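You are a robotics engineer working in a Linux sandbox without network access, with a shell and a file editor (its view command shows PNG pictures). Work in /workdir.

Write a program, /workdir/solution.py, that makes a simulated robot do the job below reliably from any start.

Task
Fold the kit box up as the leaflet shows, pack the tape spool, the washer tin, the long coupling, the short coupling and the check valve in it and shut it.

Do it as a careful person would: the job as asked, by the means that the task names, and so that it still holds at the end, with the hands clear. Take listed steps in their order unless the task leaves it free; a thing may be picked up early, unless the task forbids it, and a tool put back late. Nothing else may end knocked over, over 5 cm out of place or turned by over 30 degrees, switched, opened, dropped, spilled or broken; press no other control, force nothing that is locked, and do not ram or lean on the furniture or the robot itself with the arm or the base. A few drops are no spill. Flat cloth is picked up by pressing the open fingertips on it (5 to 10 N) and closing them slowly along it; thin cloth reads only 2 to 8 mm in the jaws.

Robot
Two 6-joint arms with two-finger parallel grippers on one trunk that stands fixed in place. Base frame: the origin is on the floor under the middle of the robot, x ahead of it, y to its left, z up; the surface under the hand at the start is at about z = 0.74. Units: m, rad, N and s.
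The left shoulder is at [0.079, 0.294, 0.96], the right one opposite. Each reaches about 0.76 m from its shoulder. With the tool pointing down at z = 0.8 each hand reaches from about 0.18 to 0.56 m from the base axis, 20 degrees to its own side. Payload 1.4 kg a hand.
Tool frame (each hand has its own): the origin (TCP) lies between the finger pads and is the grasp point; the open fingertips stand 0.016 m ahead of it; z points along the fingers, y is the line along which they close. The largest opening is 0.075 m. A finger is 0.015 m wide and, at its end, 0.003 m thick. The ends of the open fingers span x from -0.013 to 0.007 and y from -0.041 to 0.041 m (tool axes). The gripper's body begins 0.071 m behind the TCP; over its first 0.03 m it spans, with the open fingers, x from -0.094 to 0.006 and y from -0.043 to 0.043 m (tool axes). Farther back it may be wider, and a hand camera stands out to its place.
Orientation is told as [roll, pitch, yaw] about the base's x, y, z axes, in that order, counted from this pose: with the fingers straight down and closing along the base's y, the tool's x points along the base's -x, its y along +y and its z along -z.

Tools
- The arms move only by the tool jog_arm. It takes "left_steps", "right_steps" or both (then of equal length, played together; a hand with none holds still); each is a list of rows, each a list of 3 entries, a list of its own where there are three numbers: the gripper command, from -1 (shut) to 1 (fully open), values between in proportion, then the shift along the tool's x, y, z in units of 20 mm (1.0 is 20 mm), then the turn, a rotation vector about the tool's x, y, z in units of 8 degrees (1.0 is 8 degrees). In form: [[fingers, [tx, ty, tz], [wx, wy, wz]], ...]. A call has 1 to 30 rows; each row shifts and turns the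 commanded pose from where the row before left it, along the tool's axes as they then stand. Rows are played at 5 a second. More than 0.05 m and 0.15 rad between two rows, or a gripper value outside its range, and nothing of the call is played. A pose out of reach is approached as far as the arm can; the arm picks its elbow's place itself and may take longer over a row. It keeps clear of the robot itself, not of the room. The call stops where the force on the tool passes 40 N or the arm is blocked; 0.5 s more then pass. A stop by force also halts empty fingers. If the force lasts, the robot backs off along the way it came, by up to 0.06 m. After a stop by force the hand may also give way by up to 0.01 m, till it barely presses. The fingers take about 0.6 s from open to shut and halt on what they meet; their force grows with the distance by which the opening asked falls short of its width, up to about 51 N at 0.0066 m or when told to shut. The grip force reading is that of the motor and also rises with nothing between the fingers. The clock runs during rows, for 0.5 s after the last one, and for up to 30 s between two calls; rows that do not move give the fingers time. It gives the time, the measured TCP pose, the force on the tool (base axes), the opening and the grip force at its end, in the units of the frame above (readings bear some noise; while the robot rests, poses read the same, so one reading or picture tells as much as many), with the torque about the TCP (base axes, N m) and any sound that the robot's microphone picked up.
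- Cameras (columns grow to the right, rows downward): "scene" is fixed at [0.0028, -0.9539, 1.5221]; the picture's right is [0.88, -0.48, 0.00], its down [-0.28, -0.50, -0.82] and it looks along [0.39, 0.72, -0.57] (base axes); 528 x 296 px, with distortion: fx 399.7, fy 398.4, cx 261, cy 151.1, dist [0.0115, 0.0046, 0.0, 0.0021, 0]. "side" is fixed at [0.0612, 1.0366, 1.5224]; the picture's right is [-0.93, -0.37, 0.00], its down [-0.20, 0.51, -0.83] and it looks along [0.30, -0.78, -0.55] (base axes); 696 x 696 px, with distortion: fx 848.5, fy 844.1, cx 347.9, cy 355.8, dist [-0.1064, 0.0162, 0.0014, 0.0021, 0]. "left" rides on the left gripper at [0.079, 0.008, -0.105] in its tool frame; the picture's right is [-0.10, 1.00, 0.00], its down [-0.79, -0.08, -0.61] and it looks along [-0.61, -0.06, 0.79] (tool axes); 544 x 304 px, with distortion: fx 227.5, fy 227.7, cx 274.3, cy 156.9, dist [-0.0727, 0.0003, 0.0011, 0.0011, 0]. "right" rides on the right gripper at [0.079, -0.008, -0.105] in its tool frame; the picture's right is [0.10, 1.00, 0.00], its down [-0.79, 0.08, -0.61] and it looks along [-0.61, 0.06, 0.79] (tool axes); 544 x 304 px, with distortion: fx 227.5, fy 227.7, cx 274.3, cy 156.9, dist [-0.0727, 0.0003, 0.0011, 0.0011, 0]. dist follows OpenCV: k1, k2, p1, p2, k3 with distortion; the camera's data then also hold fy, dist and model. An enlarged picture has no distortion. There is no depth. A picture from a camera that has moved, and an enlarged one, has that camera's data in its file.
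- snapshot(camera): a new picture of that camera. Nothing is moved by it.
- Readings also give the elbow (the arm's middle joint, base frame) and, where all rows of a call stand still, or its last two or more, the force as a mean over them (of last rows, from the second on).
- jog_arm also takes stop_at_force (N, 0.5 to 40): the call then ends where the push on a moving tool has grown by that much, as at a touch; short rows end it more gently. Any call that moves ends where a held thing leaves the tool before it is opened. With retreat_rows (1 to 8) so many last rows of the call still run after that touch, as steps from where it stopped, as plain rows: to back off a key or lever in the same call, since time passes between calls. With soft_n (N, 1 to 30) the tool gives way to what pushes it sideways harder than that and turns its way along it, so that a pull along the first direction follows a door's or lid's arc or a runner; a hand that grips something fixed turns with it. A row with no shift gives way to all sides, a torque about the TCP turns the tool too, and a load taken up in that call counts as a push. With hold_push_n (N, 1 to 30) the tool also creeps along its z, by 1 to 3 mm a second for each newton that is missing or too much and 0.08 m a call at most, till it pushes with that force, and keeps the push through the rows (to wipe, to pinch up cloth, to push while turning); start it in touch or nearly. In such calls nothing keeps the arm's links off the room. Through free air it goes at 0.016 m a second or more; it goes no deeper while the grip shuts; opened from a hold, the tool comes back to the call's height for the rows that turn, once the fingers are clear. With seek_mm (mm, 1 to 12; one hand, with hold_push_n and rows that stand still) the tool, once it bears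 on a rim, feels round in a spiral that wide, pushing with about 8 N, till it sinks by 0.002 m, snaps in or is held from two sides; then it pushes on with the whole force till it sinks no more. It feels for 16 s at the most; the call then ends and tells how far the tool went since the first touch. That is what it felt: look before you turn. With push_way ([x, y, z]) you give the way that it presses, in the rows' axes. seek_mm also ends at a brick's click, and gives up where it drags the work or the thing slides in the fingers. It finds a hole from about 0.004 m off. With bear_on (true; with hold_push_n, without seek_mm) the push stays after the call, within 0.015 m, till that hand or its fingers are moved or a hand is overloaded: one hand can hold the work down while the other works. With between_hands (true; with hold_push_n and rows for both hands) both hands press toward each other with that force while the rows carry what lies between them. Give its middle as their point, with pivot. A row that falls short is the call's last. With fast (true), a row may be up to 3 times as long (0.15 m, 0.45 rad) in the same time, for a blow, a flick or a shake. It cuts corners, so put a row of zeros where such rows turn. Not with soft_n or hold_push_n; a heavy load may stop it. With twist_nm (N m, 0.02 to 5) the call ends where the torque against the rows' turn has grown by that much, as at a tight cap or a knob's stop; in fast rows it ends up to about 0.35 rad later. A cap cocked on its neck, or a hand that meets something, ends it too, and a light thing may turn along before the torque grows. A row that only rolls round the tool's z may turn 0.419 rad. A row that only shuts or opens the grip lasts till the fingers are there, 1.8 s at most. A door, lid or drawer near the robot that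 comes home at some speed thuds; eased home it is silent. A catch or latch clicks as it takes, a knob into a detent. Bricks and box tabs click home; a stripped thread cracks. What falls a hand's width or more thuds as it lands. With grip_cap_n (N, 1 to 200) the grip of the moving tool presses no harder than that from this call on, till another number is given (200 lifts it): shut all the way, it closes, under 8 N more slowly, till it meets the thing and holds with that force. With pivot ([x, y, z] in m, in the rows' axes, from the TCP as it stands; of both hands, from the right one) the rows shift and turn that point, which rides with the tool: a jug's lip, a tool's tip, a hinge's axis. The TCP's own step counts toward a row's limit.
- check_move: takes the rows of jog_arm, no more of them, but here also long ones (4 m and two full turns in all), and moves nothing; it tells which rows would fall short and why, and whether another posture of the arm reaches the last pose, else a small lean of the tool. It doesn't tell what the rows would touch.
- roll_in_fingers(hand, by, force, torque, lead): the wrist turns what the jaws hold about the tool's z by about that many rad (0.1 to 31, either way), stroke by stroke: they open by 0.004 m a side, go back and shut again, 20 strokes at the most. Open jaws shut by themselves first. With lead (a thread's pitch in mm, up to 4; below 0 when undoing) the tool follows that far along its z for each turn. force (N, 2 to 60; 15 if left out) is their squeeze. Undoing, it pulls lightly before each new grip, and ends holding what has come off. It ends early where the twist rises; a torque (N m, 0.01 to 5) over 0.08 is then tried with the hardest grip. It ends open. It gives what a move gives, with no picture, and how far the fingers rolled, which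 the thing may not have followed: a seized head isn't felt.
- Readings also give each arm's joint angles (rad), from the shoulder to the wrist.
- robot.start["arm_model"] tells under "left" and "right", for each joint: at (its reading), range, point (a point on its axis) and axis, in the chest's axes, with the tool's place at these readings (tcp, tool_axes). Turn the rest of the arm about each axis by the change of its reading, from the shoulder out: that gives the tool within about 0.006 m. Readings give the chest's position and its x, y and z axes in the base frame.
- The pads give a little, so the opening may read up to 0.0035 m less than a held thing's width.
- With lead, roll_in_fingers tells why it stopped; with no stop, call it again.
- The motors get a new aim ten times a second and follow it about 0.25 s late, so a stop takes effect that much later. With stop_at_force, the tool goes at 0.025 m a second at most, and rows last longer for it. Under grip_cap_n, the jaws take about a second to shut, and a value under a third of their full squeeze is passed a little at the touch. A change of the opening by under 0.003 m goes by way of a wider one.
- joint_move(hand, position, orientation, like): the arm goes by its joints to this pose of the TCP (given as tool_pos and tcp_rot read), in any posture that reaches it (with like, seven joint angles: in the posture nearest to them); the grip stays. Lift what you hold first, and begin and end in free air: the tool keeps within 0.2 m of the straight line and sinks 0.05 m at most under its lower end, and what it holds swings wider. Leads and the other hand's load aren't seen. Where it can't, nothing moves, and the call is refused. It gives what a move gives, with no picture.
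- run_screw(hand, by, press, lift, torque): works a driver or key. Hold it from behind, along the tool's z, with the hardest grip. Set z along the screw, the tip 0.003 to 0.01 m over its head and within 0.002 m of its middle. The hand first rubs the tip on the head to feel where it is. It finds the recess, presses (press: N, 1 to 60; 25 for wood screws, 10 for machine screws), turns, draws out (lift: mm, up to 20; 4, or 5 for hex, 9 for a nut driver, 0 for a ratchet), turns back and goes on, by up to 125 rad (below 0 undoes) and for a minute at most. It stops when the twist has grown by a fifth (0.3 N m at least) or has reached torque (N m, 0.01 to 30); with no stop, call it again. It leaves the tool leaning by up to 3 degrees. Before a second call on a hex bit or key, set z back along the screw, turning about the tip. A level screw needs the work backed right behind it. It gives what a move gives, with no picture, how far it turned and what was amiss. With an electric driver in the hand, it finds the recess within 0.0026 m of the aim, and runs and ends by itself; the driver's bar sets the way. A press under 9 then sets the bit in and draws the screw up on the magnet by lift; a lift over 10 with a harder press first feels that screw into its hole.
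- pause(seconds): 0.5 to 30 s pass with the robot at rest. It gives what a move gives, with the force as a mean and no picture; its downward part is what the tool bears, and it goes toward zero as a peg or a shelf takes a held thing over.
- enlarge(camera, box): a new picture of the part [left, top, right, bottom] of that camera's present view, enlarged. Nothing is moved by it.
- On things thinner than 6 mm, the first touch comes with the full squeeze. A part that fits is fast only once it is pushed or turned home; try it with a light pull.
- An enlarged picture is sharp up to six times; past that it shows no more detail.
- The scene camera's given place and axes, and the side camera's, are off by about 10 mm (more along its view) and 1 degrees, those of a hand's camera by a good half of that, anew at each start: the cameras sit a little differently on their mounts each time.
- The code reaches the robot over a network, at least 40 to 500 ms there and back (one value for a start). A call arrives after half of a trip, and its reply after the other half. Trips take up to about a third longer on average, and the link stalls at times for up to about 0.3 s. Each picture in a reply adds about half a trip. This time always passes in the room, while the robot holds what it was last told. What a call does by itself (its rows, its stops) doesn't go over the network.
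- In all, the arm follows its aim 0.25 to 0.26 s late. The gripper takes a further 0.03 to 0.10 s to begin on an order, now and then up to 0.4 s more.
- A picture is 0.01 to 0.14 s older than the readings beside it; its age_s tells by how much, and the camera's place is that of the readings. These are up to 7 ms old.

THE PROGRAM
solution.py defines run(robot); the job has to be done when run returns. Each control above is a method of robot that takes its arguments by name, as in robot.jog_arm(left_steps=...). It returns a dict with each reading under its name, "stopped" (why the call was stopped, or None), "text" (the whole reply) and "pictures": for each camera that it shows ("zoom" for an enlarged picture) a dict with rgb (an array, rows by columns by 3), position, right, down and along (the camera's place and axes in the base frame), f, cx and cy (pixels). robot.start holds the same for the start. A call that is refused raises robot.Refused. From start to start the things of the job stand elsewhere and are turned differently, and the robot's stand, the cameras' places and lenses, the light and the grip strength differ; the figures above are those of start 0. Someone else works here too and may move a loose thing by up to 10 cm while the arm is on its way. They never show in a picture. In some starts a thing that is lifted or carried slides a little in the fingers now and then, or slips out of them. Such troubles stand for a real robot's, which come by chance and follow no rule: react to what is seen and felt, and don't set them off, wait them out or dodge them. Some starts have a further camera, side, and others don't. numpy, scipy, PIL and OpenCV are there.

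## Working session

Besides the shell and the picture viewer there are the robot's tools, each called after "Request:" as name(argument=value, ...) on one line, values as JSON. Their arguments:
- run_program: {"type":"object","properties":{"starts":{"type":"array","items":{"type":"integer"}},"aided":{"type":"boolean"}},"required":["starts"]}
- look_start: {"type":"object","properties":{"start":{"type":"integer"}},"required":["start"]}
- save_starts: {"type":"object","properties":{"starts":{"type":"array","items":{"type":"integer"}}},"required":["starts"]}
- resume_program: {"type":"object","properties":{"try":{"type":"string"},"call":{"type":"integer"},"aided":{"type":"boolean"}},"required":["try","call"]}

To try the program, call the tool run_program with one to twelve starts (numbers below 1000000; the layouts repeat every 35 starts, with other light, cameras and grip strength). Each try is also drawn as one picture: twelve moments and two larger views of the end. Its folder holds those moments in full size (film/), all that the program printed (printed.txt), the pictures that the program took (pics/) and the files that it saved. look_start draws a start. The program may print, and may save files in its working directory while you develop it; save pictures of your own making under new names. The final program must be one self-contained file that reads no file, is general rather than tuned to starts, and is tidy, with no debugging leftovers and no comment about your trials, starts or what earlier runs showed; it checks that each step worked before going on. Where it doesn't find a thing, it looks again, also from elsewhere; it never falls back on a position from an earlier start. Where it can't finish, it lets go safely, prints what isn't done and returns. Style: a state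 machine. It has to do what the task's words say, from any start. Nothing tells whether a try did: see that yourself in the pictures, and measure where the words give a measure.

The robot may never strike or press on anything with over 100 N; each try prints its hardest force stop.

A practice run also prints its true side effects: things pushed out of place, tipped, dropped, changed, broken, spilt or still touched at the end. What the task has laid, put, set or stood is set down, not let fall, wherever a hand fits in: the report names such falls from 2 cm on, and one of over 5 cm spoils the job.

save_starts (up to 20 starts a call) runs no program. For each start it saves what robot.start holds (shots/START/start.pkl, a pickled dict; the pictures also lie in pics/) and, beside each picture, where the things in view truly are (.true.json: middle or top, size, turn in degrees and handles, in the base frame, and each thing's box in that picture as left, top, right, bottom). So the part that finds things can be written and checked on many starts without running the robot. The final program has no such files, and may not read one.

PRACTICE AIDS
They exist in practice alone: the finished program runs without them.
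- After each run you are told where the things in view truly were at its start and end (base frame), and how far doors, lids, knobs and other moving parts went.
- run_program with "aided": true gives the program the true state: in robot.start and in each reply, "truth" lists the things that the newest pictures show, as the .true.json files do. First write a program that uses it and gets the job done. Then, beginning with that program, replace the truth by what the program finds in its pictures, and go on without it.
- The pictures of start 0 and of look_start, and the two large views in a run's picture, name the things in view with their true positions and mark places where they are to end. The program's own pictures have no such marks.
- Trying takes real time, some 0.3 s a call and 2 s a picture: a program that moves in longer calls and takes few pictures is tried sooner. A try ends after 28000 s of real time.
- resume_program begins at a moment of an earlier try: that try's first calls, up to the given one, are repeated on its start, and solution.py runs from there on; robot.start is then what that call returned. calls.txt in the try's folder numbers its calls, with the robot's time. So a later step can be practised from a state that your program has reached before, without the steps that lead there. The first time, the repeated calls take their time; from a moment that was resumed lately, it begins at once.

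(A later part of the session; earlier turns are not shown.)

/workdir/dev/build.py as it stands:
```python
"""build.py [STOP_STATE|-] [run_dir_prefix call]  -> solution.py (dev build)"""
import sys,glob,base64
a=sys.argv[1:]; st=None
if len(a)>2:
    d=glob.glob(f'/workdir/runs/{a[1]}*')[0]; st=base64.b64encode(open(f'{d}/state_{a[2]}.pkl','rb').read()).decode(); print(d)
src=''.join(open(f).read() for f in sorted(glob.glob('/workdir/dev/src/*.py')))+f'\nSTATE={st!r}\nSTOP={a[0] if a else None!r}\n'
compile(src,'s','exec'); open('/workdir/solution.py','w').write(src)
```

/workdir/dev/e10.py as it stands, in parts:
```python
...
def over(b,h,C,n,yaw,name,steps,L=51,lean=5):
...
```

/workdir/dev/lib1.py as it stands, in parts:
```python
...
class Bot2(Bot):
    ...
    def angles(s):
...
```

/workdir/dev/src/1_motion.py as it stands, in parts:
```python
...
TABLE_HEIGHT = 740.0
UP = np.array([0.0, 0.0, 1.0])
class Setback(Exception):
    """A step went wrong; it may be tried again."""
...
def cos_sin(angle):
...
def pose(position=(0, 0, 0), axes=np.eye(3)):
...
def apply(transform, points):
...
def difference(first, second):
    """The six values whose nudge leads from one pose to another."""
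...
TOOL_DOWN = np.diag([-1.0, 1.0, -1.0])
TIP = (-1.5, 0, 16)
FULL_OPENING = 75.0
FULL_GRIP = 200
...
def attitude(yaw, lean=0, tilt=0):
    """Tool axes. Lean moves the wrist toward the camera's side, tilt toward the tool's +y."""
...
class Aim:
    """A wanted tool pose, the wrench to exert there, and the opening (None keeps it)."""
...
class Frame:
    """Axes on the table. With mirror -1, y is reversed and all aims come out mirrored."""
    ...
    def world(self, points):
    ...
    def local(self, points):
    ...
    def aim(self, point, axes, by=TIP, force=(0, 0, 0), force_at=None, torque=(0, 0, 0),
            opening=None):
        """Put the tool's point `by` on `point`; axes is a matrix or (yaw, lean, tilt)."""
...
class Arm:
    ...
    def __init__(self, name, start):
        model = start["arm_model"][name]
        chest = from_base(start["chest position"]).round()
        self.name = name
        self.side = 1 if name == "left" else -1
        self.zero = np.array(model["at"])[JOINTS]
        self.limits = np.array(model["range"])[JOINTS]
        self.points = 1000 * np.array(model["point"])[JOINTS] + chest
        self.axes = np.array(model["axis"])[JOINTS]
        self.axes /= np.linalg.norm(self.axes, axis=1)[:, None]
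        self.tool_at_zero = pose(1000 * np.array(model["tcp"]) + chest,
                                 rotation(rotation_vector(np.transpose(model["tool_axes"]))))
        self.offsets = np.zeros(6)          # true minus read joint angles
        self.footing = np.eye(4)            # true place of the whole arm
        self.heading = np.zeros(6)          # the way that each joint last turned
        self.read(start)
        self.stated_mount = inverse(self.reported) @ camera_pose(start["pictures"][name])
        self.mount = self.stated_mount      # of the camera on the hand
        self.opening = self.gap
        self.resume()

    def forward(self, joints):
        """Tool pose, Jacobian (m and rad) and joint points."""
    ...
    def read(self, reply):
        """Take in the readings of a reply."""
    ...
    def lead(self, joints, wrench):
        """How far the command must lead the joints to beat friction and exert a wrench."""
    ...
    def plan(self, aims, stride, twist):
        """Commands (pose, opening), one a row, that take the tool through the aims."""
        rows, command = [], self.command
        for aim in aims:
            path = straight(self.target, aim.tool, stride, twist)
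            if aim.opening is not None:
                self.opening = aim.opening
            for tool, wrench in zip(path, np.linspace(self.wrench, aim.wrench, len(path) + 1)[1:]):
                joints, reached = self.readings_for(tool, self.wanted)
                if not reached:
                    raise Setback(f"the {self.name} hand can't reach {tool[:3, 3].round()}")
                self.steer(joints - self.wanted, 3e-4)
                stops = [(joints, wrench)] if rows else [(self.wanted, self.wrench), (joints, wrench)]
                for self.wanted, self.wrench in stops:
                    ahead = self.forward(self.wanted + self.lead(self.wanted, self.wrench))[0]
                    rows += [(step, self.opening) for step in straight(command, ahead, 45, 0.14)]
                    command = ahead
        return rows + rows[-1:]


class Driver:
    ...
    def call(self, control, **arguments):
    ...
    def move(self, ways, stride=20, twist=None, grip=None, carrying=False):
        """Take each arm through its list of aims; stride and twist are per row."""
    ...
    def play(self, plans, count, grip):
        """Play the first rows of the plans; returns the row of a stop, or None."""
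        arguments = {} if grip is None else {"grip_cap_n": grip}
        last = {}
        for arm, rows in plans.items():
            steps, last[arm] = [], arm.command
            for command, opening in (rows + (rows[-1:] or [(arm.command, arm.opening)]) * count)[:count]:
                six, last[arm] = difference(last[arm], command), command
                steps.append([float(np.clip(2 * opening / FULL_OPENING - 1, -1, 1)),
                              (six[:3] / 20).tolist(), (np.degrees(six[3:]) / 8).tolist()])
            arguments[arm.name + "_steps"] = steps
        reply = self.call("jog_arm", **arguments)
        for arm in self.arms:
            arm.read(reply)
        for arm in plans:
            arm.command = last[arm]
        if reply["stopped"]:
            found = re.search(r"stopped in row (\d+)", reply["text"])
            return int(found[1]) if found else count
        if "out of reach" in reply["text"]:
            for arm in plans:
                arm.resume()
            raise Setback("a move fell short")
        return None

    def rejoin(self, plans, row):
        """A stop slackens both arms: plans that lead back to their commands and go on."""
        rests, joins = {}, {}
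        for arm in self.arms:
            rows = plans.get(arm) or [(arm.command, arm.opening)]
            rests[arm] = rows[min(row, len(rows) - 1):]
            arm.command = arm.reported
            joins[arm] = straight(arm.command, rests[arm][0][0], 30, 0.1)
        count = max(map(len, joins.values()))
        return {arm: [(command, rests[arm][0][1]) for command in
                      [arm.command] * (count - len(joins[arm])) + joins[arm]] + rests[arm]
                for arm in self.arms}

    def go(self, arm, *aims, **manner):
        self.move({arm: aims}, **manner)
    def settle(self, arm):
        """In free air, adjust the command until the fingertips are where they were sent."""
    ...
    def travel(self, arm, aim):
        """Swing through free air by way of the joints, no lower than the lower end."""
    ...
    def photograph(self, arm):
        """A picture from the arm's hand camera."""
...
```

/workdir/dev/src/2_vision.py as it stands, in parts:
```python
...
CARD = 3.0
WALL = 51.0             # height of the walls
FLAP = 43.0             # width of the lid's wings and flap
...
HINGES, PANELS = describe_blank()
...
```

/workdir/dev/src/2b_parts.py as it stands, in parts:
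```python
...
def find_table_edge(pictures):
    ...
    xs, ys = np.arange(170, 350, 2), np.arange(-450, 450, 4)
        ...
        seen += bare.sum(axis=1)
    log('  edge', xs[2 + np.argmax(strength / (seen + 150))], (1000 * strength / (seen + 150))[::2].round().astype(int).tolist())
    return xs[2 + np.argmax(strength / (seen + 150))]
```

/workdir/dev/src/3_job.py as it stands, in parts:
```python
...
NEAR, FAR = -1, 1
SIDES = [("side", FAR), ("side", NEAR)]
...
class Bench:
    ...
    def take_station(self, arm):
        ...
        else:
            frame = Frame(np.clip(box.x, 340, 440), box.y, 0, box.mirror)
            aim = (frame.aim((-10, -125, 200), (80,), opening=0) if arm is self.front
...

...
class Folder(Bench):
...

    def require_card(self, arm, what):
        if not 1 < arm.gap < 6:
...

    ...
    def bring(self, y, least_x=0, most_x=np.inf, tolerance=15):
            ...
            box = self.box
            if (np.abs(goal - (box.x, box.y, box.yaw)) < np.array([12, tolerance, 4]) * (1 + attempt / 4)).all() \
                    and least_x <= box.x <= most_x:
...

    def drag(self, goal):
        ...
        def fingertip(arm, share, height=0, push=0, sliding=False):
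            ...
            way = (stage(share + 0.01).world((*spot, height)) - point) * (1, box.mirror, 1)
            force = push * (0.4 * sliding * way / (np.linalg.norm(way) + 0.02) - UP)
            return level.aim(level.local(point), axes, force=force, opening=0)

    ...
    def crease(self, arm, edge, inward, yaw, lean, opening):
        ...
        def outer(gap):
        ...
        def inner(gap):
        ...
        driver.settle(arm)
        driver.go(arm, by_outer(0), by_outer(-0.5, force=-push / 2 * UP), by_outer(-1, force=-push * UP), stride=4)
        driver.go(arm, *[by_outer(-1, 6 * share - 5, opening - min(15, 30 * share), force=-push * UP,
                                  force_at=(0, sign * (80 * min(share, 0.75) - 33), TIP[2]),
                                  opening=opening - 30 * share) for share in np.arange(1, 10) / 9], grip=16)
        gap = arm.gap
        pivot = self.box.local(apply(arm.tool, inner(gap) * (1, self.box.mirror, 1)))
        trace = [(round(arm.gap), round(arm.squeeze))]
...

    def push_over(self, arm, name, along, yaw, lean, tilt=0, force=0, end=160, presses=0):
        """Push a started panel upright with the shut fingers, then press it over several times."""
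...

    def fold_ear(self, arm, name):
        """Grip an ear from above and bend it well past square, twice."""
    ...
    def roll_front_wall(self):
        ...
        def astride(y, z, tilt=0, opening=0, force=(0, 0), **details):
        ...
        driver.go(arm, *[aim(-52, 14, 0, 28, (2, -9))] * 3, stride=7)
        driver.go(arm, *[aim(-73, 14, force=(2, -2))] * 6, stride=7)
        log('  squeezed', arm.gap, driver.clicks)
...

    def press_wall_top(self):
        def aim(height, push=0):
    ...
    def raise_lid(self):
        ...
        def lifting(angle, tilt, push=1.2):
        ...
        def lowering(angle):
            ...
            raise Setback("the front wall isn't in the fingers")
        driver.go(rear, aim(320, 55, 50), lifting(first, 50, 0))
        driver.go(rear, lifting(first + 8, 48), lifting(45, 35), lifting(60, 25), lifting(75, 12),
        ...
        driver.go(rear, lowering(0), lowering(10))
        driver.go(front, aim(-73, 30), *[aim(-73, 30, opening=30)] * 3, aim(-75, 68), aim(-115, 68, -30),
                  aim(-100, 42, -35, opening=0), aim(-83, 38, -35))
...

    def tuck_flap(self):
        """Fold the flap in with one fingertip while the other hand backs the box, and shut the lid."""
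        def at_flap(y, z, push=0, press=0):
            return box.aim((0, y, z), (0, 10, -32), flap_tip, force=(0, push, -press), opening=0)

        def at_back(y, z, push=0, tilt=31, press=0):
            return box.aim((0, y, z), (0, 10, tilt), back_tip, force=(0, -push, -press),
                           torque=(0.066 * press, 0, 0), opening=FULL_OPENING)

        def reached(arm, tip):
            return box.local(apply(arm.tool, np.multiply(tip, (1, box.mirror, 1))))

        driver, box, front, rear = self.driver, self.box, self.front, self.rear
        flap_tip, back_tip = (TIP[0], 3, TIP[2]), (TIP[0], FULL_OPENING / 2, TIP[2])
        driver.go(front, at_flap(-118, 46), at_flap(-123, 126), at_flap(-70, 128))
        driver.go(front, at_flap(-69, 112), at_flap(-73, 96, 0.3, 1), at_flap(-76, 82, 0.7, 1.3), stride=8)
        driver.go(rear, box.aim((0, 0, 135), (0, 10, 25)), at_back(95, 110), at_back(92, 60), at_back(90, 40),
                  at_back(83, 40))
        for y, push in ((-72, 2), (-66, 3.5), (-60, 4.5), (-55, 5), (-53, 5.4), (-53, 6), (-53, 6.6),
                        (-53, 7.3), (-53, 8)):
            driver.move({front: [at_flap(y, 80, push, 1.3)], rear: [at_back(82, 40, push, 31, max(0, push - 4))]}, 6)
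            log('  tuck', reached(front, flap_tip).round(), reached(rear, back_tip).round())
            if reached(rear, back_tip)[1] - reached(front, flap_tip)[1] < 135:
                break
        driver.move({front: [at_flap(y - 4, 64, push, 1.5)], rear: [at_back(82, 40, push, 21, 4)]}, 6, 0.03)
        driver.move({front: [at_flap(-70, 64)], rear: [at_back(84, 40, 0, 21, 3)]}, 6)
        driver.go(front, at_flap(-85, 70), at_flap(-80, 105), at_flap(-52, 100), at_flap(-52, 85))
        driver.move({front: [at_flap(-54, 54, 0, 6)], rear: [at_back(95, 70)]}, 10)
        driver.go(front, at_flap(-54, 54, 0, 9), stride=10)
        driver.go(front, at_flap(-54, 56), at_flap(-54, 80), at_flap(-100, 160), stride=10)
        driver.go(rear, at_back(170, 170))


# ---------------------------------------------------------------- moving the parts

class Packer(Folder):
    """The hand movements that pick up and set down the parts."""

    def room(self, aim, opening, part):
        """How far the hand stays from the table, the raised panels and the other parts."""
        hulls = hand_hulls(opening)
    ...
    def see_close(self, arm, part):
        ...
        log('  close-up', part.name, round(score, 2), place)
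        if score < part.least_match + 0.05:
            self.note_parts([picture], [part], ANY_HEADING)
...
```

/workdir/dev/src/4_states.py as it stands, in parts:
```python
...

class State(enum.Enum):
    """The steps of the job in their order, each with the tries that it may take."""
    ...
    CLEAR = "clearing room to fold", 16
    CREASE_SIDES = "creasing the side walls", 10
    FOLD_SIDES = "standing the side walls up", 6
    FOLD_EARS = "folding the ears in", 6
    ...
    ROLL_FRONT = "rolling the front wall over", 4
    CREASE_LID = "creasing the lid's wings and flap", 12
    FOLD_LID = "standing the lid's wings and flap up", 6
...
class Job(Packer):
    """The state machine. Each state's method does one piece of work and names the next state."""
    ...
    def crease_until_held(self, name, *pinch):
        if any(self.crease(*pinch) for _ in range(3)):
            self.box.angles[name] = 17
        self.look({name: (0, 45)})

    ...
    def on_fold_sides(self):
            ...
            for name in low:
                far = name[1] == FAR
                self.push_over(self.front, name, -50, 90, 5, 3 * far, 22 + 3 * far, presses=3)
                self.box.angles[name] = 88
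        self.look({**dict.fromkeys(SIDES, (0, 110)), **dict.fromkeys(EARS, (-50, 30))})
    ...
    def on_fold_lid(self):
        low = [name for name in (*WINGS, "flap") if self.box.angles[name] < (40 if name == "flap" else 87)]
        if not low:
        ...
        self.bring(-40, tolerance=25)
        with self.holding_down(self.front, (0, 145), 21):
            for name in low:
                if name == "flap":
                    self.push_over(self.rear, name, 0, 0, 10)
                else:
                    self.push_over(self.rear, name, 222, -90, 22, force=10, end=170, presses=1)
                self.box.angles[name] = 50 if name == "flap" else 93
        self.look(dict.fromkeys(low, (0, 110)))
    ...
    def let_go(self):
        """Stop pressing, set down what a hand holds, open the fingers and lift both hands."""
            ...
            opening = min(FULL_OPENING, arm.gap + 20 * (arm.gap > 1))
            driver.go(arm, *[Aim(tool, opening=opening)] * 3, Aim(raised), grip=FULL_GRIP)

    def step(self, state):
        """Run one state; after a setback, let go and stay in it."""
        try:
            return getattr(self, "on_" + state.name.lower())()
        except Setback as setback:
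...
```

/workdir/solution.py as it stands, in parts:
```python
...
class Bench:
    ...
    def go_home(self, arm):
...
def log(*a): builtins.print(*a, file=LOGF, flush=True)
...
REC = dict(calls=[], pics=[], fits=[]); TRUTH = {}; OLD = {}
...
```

```bash
cd /workdir
python - <<'EOF'
p='/workdir/dev/src/1_motion.py'; s=open(p).read()
s=s.replace('''                    ahead = self.forward(self.wanted + self.lead(self.wanted, self.wrench))[0]
''','''                    ahead = self.forward(np.clip(self.wanted + self.lead(self.wanted, self.wrench),
                                                 *(self.limits + (0.025, -0.025)).T))[0]
''')
s=s.replace('''        last = {}
        for arm, rows in plans.items():
            steps, last[arm] = [], arm.command
            for command, opening in (rows + (rows[-1:] or [(arm.command, arm.opening)]) * count)[:count]:
                six, last[arm] = difference(last[arm], command), command
''','''        commands = {arm: [arm.command] for arm in plans}
        for arm, rows in plans.items():
            steps = []
            for command, opening in (rows + (rows[-1:] or [(arm.command, arm.opening)]) * count)[:count]:
                six = difference(commands[arm][-1], command)
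                commands[arm].append(command)
''')
old=s[s.index("        for arm in plans:\n            arm.command = last[arm]"):s.index("    def rejoin(")]
s=s.replace(old,'''        if reply["stopped"]:
            stop = re.search(r"stopped in row (\\d+)", reply["text"])
            for arm in plans:
                arm.command = commands[arm][-1]
            return int(stop[1]) if stop else count
        short = re.search(r"out of reach.*?row (\\d+)", reply["text"])
        for arm in plans:
            arm.command = commands[arm][int(short[1]) if short else -1]
            arm.adrift |= bool(short)
        if short:
            raise Setback("a move fell short")
        return None

    def anchor(self, arm):
        """In free air, give the controller the command anew, as an absolute pose."""
        reply = self.call(
            "joint_move", hand=arm.name, like=np.insert(arm.joints, 2, 0).tolist(),
            position=((arm.command[:3, 3] + TABLE_HEIGHT * UP) / 1000).tolist(),
            orientation=Rotation.from_matrix(arm.command[:3, :3] @ TOOL_DOWN).as_euler("xyz").tolist())
        arm.read(reply)
        arm.adrift = False

''')
s=s.replace('''        self.read(start)
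''','''        self.adrift = False                 # after a move fell short, the command is uncertain
        self.read(start)
''')
open(p,'w').write(s)
p='/workdir/dev/src/4_states.py'; s=open(p).read()
s=s.replace('''Aim(raised), grip=FULL_GRIP)
''','''Aim(raised), grip=FULL_GRIP)
        for arm in driver.arms:
            if arm.adrift:
                self.go_home(arm)
                driver.anchor(arm)
''')
open(p,'w').write(s)
EOF
python dev/build.py -; cat >> solution.py <<'EOF'
def work(s, state):
    d = s.driver; L, R = d.arms
    def err(tag): log(tag, *[(a.name, (a.tool - a.target)[:3, 3].round(1), ((a.joints - a.wanted) * 1000).round()) for a in d.arms])
    def probe(tag):
        for a in d.arms: s.go_home(a); d.travel(a, Frame(mirror=a.side).aim((400, 150, 100), (0, 10), opening=0))
        err(tag)
    probe('before')
    for a in d.arms:
        try: d.go(a, Frame(mirror=a.side).aim((200, 150, 100), (0, 30), opening=0), Frame(mirror=a.side).aim((170, 150, 100), (0, 30), opening=0))
        except Setback as e: log(e); s.let_go(); err('anchored'); log(REC['calls'][-1]['r']['text'][-300:])
        probe('after')
Job.work = work
EOF
sed -i 's/(200, 150, 100), (0, 30)/(220, 150, 60), (-80, 0, -15)/; s/(170, 150, 100), (0, 30)/(190, 150, 60), (-80, 0, -15)/' solution.py
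```

```text
(no output)
```

Request:
run_program(starts=[10], aided=true)

```text
start 10: the program ran to its end; ended at 75 s after 22 calls; force stops 0; side effects: none; picture: runs/063_start10/film.png
truly, at the start (base frame, m): kit box middle [0.486, -0.128, 0.741], turned 6.0 degrees; tape spool middle [0.432, 0.244, 0.748], turned 88.0 degrees; kit box inside top [0.486, -0.126, 0.743], turned 6.0 degrees; washer tin middle [0.752, 0.217, 0.75], turned -67.0 degrees; long coupling middle [0.338, -0.443, 0.761], turned 40.0 degrees; short coupling middle [0.314, -0.197, 0.754], turned -21.0 degrees; check valve middle [0.407, -0.378, 0.752], turned -154.0 degrees; kit box left front ear middle [0.38, -0.241, 0.741], turned to -0.0 degrees (shut 90.0, open 0.0); kit box inner wall middle [0.502, -0.286, 0.741], turned to -0.0 degrees (shut 90.0, open 0.0); kit box wall top middle [0.499, -0.258, 0.741], turned to -0.0 degrees (shut 90.0, open 0.0); kit box left lid wing middle [0.361, 0.064, 0.741], turned to 0.0 degrees (shut 90.0, open 0.0); kit box front wall middle [0.496, -0.229, 0.741], turned to -0.0 degrees (shut 90.0, open 0.0); kit box left back ear middle [0.36, -0.038, 0.741], turned to 0.0 degrees (shut 90.0, open 0.0); kit box left side middle [0.37, -0.139, 0.741], turned to 0.0 degrees (shut 90.0, open 0.0); kit box lid middle [0.467, 0.071, 0.741], turned to 0.0 degrees (shut 90.0, open 0.0); kit box back wall middle [0.476, -0.026, 0.741], turned to -0.0 degrees (shut 90.0, open 0.0)
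truly, at the end (base frame, m): kit box middle [0.486, -0.128, 0.741], turned 6.0 degrees; tape spool middle [0.432, 0.244, 0.748], turned 88.0 degrees; kit box inside top [0.486, -0.126, 0.743], turned 6.0 degrees; washer tin middle [0.752, 0.217, 0.75], turned -67.0 degrees; long coupling middle [0.338, -0.443, 0.761], turned 40.0 degrees; short coupling middle [0.314, -0.197, 0.754], turned -21.0 degrees; check valve middle [0.407, -0.378, 0.752], turned -154.0 degrees; kit box left side middle [0.37, -0.139, 0.741], turned to 0.0 degrees (shut 90.0, open 0.0); kit box lid flap middle [0.458, 0.163, 0.741], turned to 0.0 degrees (shut 90.0, open 0.0); kit box left lid wing middle [0.361, 0.064, 0.741], turned to 0.0 degrees (shut 90.0, open 0.0); kit box left front ear middle [0.38, -0.241, 0.741], turned to -0.0 degrees (shut 90.0, open 0.0); kit box lid middle [0.467, 0.071, 0.741], turned to 0.0 degrees (shut 90.0, open 0.0); kit box left back ear middle [0.36, -0.038, 0.741], turned to 0.0 degrees (shut 90.0, open 0.0); kit box front wall middle [0.496, -0.229, 0.741], turned to -0.0 degrees (shut 90.0, open 0.0); kit box back wall middle [0.476, -0.026, 0.741], turned to -0.0 degrees (shut 90.0, open 0.0); kit box wall top middle [0.499, -0.258, 0.741], turned to -0.0 degrees (shut 90.0, open 0.0)
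truly, parts that move: kit box left front ear turns from 90 (shut) to 0 (open) degrees: -0 at the start, -0 to -0 on the way, -0 at the end; kit box inner wall turns from 90 (shut) to 0 (open) degrees: -0 at the start, -0 to -0 on the way, -0 at the end; kit box wall top turns from 90 (shut) to 0 (open) degrees: -0 at the start, -0 to -0 on the way, -0 at the end; kit box left lid wing turns from 90 (shut) to 0 (open) degrees: 0 at the start, 0 to 0 on the way, 0 at the end; kit box front wall turns from 90 (shut) to 0 (open) degrees: -0 at the start, -0 to -0 on the way, -0 at the end; kit box left back ear turns from 90 (shut) to 0 (open) degrees: 0 at the start, 0 to 0 on the way, 0 at the end; kit box left side turns from 90 (shut) to 0 (open) degrees: 0 at the start, 0 to 0 on the way, 0 at the end; kit box lid turns from 90 (shut) to 0 (open) degrees: 0 at the start, 0 to 0 on the way, 0 at the end
```

```bash
cd /workdir; cut -c1-250 runs/063*/log.txt | grep -v "^left_\|^right_\|^chest"
```

```text
    . 1 go_home x=486 y=-128 yaw=6
before ('left', array([-0.4,  0. , -0.4]), array([ 0.,  3., -2.,  4.,  1.,  4.])) ('right', array([-1.1,  0.3, -0.1]), array([ 4., -4.,  7., -3.,  6.,  5.]))
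   TEXT 5 work ["left hand out of reach, approached as far as the arm can: row 18 (row 18: the arm would meet the robot's body; short by 0.013 m an"]
a move fell short
anchored ('left', array([ 7.9, -0.5, -3.2]), array([  1.,  46., -39.,   8.,  -1.,  -0.])) ('right', array([-0.1,  0. ,  0. ]), array([ 1., -0.,  1.,  0.,  3.,  7.]))
4, -1.2]
after ('left', array([ 0. , -0.2, -1. ]), array([ 1., -1.,  5., -7.,  2.,  3.])) ('right', array([1.6, 0.4, 0.8]), array([ 1.,  1., -6.,  1.,  5.,  4.]))
   TEXT 14 work ["right hand out of reach, approached as far as the arm can: row 18 (row 18: the arm would meet the robot's body; short by 0.014 m a"]
a move fell short
anchored ('left', array([-0.1, -0.2, -0.2]), array([ 1., -0.,  1., -1.,  2.,  2.])) ('right', array([ 7.9, -0.2, -3.9]), array([ -1.,  44., -34.,   4.,  -2.,  -9.]))
1]
after ('left', array([-1.3,  0.7, -1.2]), array([ 0., -1.,  7., -4.,  1., -2.])) ('right', array([-0.8, -0.5, -0.2]), array([ 2., -1.,  3.,  1.,  6., -0.]))
END clock 75.2 real 36
```

```bash
cd /workdir; grep -h "^  edge" runs/062*/log.txt | cut -c1-220; python - <<'EOF'
p='/workdir/dev/src/3_job.py'; s=open(p).read()
def sub(a,b,new):
    global s
    i=s.index(a); j=s.index(b,i); s=s[:i]+new+s[j:]
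s=s.replace("np.clip(box.x, 340, 440)","np.clip(box.x, 340, 410)")
s=s.replace("force = push * (0.4 * sliding","force = push * (0.5 * sliding")
s=s.replace("np.array([12, tolerance, 4]) * (1 + attempt / 4)","np.array([13, tolerance, 5]) * (1 + attempt / 4)")
s=s.replace("if score < part.least_match + 0.05:","if score < min(part.least_match, 0.5):")
s=s.replace('''    def require_card(self''','''    def felt(self, arm, point=TIP):
        """Where a point of the tool has got to, in the box's axes."""
        return self.box.local(apply(arm.tool, np.multiply(point, (1, self.box.mirror, 1))))

    def require_card(self''')
s=s.replace("pivot = self.box.local(apply(arm.tool, inner(gap) * (1, self.box.mirror, 1)))","pivot = self.felt(arm, inner(gap))")
sub("    def push_over(","    def fold_ear(",'''    def push_over(self, arm, name, along, axes, presses):
        """Push a started panel upright with the shut fingers, then press it over.

        Each press is a list of (angle, force). The panel springs back by about 60 degrees.
        """
        def at_edge(angle, effort=1.0):
            cos, sin = cos_sin(angle)
            rise = max(0, 30 - angle / 3)
            push = effort * (2.7 + angle / 70) / cos_sin(90 - angle - rise)[0]
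            return self.box.aim(hinge + width * (UP * sin - inward * cos) - UP * overlap - 3 * inward, axes, pad,
                                force=push * (np.array([inward, UP]).T @ cos_sin(rise)))

        def at_face(angle, radius, push=0):
            cos, sin = cos_sin(angle)
            normal = inward * sin + UP * cos
            return self.box.aim(hinge + radius * (UP * sin - inward * cos) - CARD / 2 * normal, axes, pad,
                                force=push * normal, opening=0)

        def outside(height):
            return self.box.aim(hinge - inward * (width * cos_sin(first)[0] + 14) + UP * height, axes, opening=0)

        def bearing():
            way = self.felt(arm, pad) - hinge
            return np.degrees(np.arctan2(way[2], -way @ inward)), np.hypot(way[2], way @ inward)

        driver, (_, point, axis), first = self.driver, HINGES[name], min(self.box.angles[name], 75)
        width = WALL if name in SIDES else FLAP
        hinge, inward = np.r_[point + along * np.abs(axis), CARD / 2], np.cross(np.r_[axis, 0], UP)
        pad = TIP[0], 3 * np.sign(attitude(*axes)[:, 1] @ inward), TIP[2]
        overlap, radius = min(12, width * cos_sin(first)[1] - 2), width - 13
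        driver.travel(arm, outside(85))
        driver.go(arm, outside(width * cos_sin(first)[1] - overlap))
        driver.settle(arm)
        if first < 70:
            driver.go(arm, at_edge(first, 0), at_edge(first, 0.5), at_edge(first), at_edge(first + 5, 1.2),
                      *map(at_edge, np.arange(first + 15, 75, 15)), stride=5)
            for effort in (1, 1.4, 1.8, 2.2):
                driver.go(arm, at_edge(80, effort), stride=8)
                log('  raised', name, bearing())
                if bearing()[0] > 62:
                    break
            if bearing()[0] < 62 or bearing()[0] > 95:
                driver.go(arm, outside(85))
                return
        for number, press in enumerate(presses):
            if number:
                driver.go(arm, at_face(60, 80), at_face(60, radius))
                driver.settle(arm)
            driver.go(arm, *[at_face(angle, radius, push) for angle, push in press + press[-1:]], stride=10)
            angle, reach = bearing()
            log('  pressed', name, angle, reach)
            if reach > width + 8:       # the fingers have slipped over the edge
                driver.go(arm, Aim(arm.tool, arm.wrench / 3), Aim(arm.tool), at_face(120, 100))
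                return
            driver.go(arm, *[at_face(angle, radius - back, push) for angle, back, push in (
                (160, 0, 4), (130, 3, 2), (105, 5, 1), (90, 5, 0), (70, 5, 0)) if angle <= press[-1][0]],
                at_face(70, 90), stride=8)

''')
sub("        driver.go(arm, *[aim(-73, 14, force=(2, -2))] * 6, stride=7)","    def press_wall_top",'''        for height, grip in ((14, 20), (29, 30), (22, 30), (29, 30)):
            driver.go(arm, *[astride(-73, 14, force=(2, -2))] * 6, stride=7, grip=FULL_GRIP)
            log('  squeezed', arm.gap, driver.clicks, self.felt(arm))
            if height > 14:
                driver.go(arm, *[astride(-72, 14, 0, 12, (2, 0))] * 2, *[astride(-72, height, 0, 12, (2, 2))] * 2,
                          stride=7)
            driver.go(arm, *[astride(-73, height, force=(2, 0))] * 5, grip=grip)
            log('  regrip', arm.gap, self.felt(arm))
            for tilt in (6, 12, 18, 24):    # tilting the grip drags the inner wall down
                driver.go(arm, astride(-73 - 10 * cos_sin(tilt)[1], height, tilt, force=(0, -8),
                                       torque=(grip * (height - 46) / 1000, 0, 0)), twist=0.05)
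                log('  seat', arm.gap, driver.clicks)
                if driver.clicks >= 2:
                    break
            driver.go(arm, astride(-73, height, force=(2, -2)), twist=0.05)
            if driver.clicks:
                break
            driver.go(arm, *[astride(-72, height, 0, 14, (2, 0))] * 2, astride(-72, 14, 0, 14, (2, -6)), stride=7)
        driver.go(arm, astride(-70, height, 0, 20), astride(-66, height, 0, 35), astride(-66, 95, 0, 35),
                  grip=FULL_GRIP)

''')
sub("        driver.go(rear, aim(320, 55, 50), lifting(first, 50, 0))","        driver.go(front, aim(-73, 30), *[aim",'''        if first + self.box.angles["lid"] < 60:
            driver.go(rear, aim(320, 55, 50), lifting(first, 50, 0))
            driver.go(rear, lifting(first + 8, 48), lifting(45, 35), lifting(60, 25), stride=15)
        else:
            driver.go(rear, lifting(55, 25, 0))
        driver.go(rear, lifting(75, 12), lifting(90, 0), stride=15)
        driver.go(rear, lowering(0), lowering(10))
''')
sub("    def tuck_flap(self):","# ---------------------------------------------------------------- moving the parts",'''    def tuck_flap(self):
        """Push the flap in behind the front wall and shut the lid.

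        The rear hand straddles the lid's crease: one finger backs the box, the other sets how
        far the lid stands open.
        """
        def at_flap(y, z, push=0, press=0, tilt=-22):
            return box.aim((0, y, z), (0, 10, tilt), flap_tip, force=(0, push, -press), opening=0)

        def at_back(y, z, tilt=34, push=0, press=0):
            return box.aim((0, y, z), (0, 10, tilt), back_tip, force=(0, -push, -press),
                           torque=(0.066 * press, 0, 0), opening=FULL_OPENING)

        def slope():
            """How steeply the lid stands open under the rear hand's upper finger."""
            _, y, z = self.felt(rear, np.multiply(back_tip, (1, -1, 1))) - self.felt(rear, back_tip) * (0, 1, 0)
            return np.degrees(np.arctan2(z - 55.4, -y - 3))

        def depth():
            """How far the front fingertips are inside the front wall's inner face."""
            return self.felt(front, flap_tip)[1] - self.felt(rear, back_tip)[1] + 148

        driver, box, front, rear = self.driver, self.box, self.front, self.rear
        flap_tip, back_tip = (TIP[0], 3, TIP[2]), (TIP[0], FULL_OPENING / 2, TIP[2])
        driver.go(front, at_flap(-118, 46, tilt=-32), at_flap(-123, 128, tilt=-32), at_flap(-62, 132, tilt=-32))
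        driver.go(front, at_flap(-62, 114, tilt=-32), at_flap(-66, 100, 0.3, 1, -32), stride=8)
        driver.go(rear, box.aim((0, 0, 135), (0, 10, 25)), at_back(95, 110), at_back(92, 60), at_back(88, 40))
        driver.settle(rear)
        driver.go(rear, at_back(82, 40, press=1))
        driver.go(front, at_flap(-62, 114), at_flap(-64, 135), at_flap(-120, 125))
        for extra in (0, 3, 6):
            driver.move({front: [at_flap(-112, 68 + 2 * extra)], rear: [at_back(82, 40, 34 + extra, press=1)]})
            driver.settle(front)
            log('  before tuck', slope(), self.felt(front, flap_tip), self.felt(rear, back_tip))
            driver.photograph(front)  # DEV
            for y, z, push in ((-90, 67, 0.5), (-82, 63, 1.5), (-72, 61, 2.5), (-64, 61, 3), (-58, 61, 3.5),
                               (-56, 61, 4.5), (-56, 61, 5.5)):
                driver.move({front: [at_flap(y, z + extra, push)], rear: [at_back(81, 40, 34 + extra, push, 2)]}, 6)
                log('  tuck', round(slope()), round(depth()), self.felt(front, flap_tip).round(), self.felt(rear, back_tip).round())
                if depth() > 7:
                    break
            if depth() > 4:
                break
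        else:
            raise Setback("the flap won't go in")
        driver.photograph(front)  # DEV
        for step in range(1, 7):
            driver.move({front: [at_flap(y, 57, push, 1)],
                         rear: [at_back(81, 40, max(18, 34 - 5 * step), push, 2 + 1.5 * step)]}, 6, 0.03)
            log('  down', round(slope()), round(depth()), self.felt(front, flap_tip).round(), self.felt(rear, back_tip).round())
            if slope() < 12:
                break
        driver.photograph(front)  # DEV
        driver.move({front: [at_flap(-72, 62)], rear: [at_back(83, 40, max(18, 34 - 5 * step), 0, 4)]}, 6)
        driver.go(front, at_flap(-88, 68), at_flap(-80, 105), at_flap(-52, 100), at_flap(-52, 85))
        driver.move({front: [at_flap(-54, 54, 0, 6)], rear: [at_back(95, 70)]}, 10)
        driver.go(front, at_flap(-54, 54, 0, 9), stride=10)
        log('  pressed', self.felt(front, flap_tip))
        driver.go(front, at_flap(-54, 56), at_flap(-54, 80), at_flap(-100, 160), stride=10)
        driver.go(rear, at_back(170, 170))


''')
open(p,'w').write(s)
p='/workdir/dev/src/4_states.py'; s=open(p).read()
s=s.replace('''class State(enum.Enum):''','''# Presses, as (angle, force) on the way. The ears resist the side walls until they have bent.
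FIRST_WALL_PRESS = [(90, 4), (110, 4), (125, 6), (140, 7), (160, 8), (160, 24)]
WALL_PRESS = [(90, 1), (110, 2.5), (125, 4), (140, 5.5), (160, 8), (160, 24)]
WING_PRESS = [(90, 4), (110, 4.5), (125, 5.5), (140, 6), (170, 7), (170, 10)]
FLAP_PRESS = [(90, 4), (105, 4.5)]       # leaves the flap springy enough to hold the lid shut
STARTED = 19                            # the angle from which a fingertip can raise a panel


class State(enum.Enum):''')
s=s.replace("] < 12:","] < STARTED:")
s=s.replace('''                far = name[1] == FAR
                self.push_over(self.front, name, -50, 90, 5, 3 * far, 22 + 3 * far, presses=3)
''','''                fresh, far = self.box.angles[name] < 70, name[1] == FAR
                presses = [FIRST_WALL_PRESS] + [WALL_PRESS] * (1 + far) if fresh else [WALL_PRESS]
                self.push_over(self.front, name, -50, (90, 5, 3 * far), presses)
''')
s=s.replace("self.push_over(self.rear, name, 0, 0, 10)","self.push_over(self.rear, name, 0, (0, 10), [FLAP_PRESS])")
s=s.replace("self.push_over(self.rear, name, 222, -90, 22, force=10, end=170, presses=1)","self.push_over(self.rear, name, 215, (-90, 22), [WING_PRESS])")
s=s.replace('''= 50 if name == "flap" else 93''','''= 56 if name == "flap" else 93''').replace('''(40 if name == "flap" else 87)''','''(46 if name == "flap" else 87)''')
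s=s.replace('''            self.box.angles[name] = 17
''','''            self.box.angles[name] = 0.65 * self.box.angles[name] + 15
''')
s=s.replace('"creasing the side walls", 10','"creasing the side walls", 12').replace('''wings and flap", 12''','''wings and flap", 16''').replace('"standing the side walls up", 6','"standing the side walls up", 9')
open(p,'w').write(s)
p='/workdir/dev/dry.py'; s=open(p).read()
open(p,'w').write(s)
EOF
python dev/dry.py 13:190 | cut -c1-200
```

```text
  edge 292 [12, 9, 7, 9, 9, 9, 11, 12, 10, 11, 11, 12, 14, 16, 16, 14, 15, 15, 14, 15, 14, 14, 15, 15, 17, 17, 21, 47, 80, 104, 99, 12, 5, 6, 6, 5, 5, 5, 5, 5, 4, 5, 5]
  edge 190 [12, 9, 7, 60, 98, 92, 51, 37, 32, 29, 26, 22, 18, 16, 17, 21, 27, 27, 29, 29, 23, 17, 12, 9, 9, 8, 11, 12, 14, 11, 13, 12, 20, 18, 11, 11, 15, 15, 24, 21, 15, 11, 8]
  edge 246 [12, 12, 19, 25, 25, 29, 28, 25, 23, 19, 19, 13, 12, 12, 22, 35, 46, 63, 69, 58, 45, 32, 23, 17, 13, 11, 9, 9, 9, 10, 9, 8, 8, 9, 6, 6, 8, 8, 8, 13, 18, 16, 13]
  edge 290 [8, 9, 11, 12, 13, 11, 10, 10, 11, 12, 13, 19, 21, 23, 23, 22, 19, 19, 18, 17, 17, 16, 16, 14, 11, 8, 19, 45, 85, 114, 99, 13, 5, 6, 6, 6, 7, 8, 7, 8, 10, 11, 11]
===== 13:190
views 8
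views 8
The box is folded, packed and shut.
   CLEAR go_home>travel part 18 long coupling
   FOLD_LID on_fold_lid>push_over hands 9 ('root1', 'rail')
  sim s 1187 {'SURVEY': 94, 'CLEAR': 70, 'CREASE_SI': 141, 'FOLD_SIDE': 93, 'FOLD_EARS': 170, 'CREASE_FR': 28, 'ROLL_FRON': 63, 'CREASE_LI': 182, 'FOLD_LID': 80, 'CREASE_BA': 29, 'PACK': 143, 'SHUT': 
```

```bash
cd /workdir; python - <<'EOF'
p='/workdir/dev/src/3_job.py'; s=open(p).read()
s=s.replace('''force=-push * UP), stride=4)
''','''force=-push * UP), stride=4)
        log('  table', self.felt(arm, outer(opening)))
        if self.felt(arm, outer(opening))[2] < -9:
            self.table_edge = max(self.table_edge, self.box.world((*edge, 0))[0] + 20)
            raise Setback("the finger has missed the table")
''')
open(p,'w').write(s)
p='/workdir/dev/src/4_states.py'; s=open(p).read()
s=s.replace("name, 215, (-90, 22)","name, 219, (-90, 22)").replace("(0, 145), 21","(0, 142), 21")
open(p,'w').write(s)
p='/workdir/dev/src/2b_parts.py'; s=open(p).read()
i=s.index("    log('  edge'")
s=s[:i]+'''    strength /= seen + 150
    log('  edge', xs[2 + strength.argmax()], round(strength.max(), 3))
    return xs[2 + strength.argmax()] if strength.max() > 0.04 else xs[0]


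'''
open(p,'w').write(s)
EOF
python dev/dry.py 7:290 | cut -c1-200;  python dev/build.py -
```

```text
===== 7:290
views 7
views 8
The box is folded, packed and shut.
  sim s 1226 {'SURVEY': 92, 'CLEAR': 46, 'CREASE_SI': 170, 'FOLD_SIDE': 93, 'FOLD_EARS': 170, 'CREASE_FR': 28, 'ROLL_FRON': 63, 'CREASE_LI': 221, 'FOLD_LID': 80, 'CREASE_BA': 29, 'PACK': 141, 'SHUT': 
```

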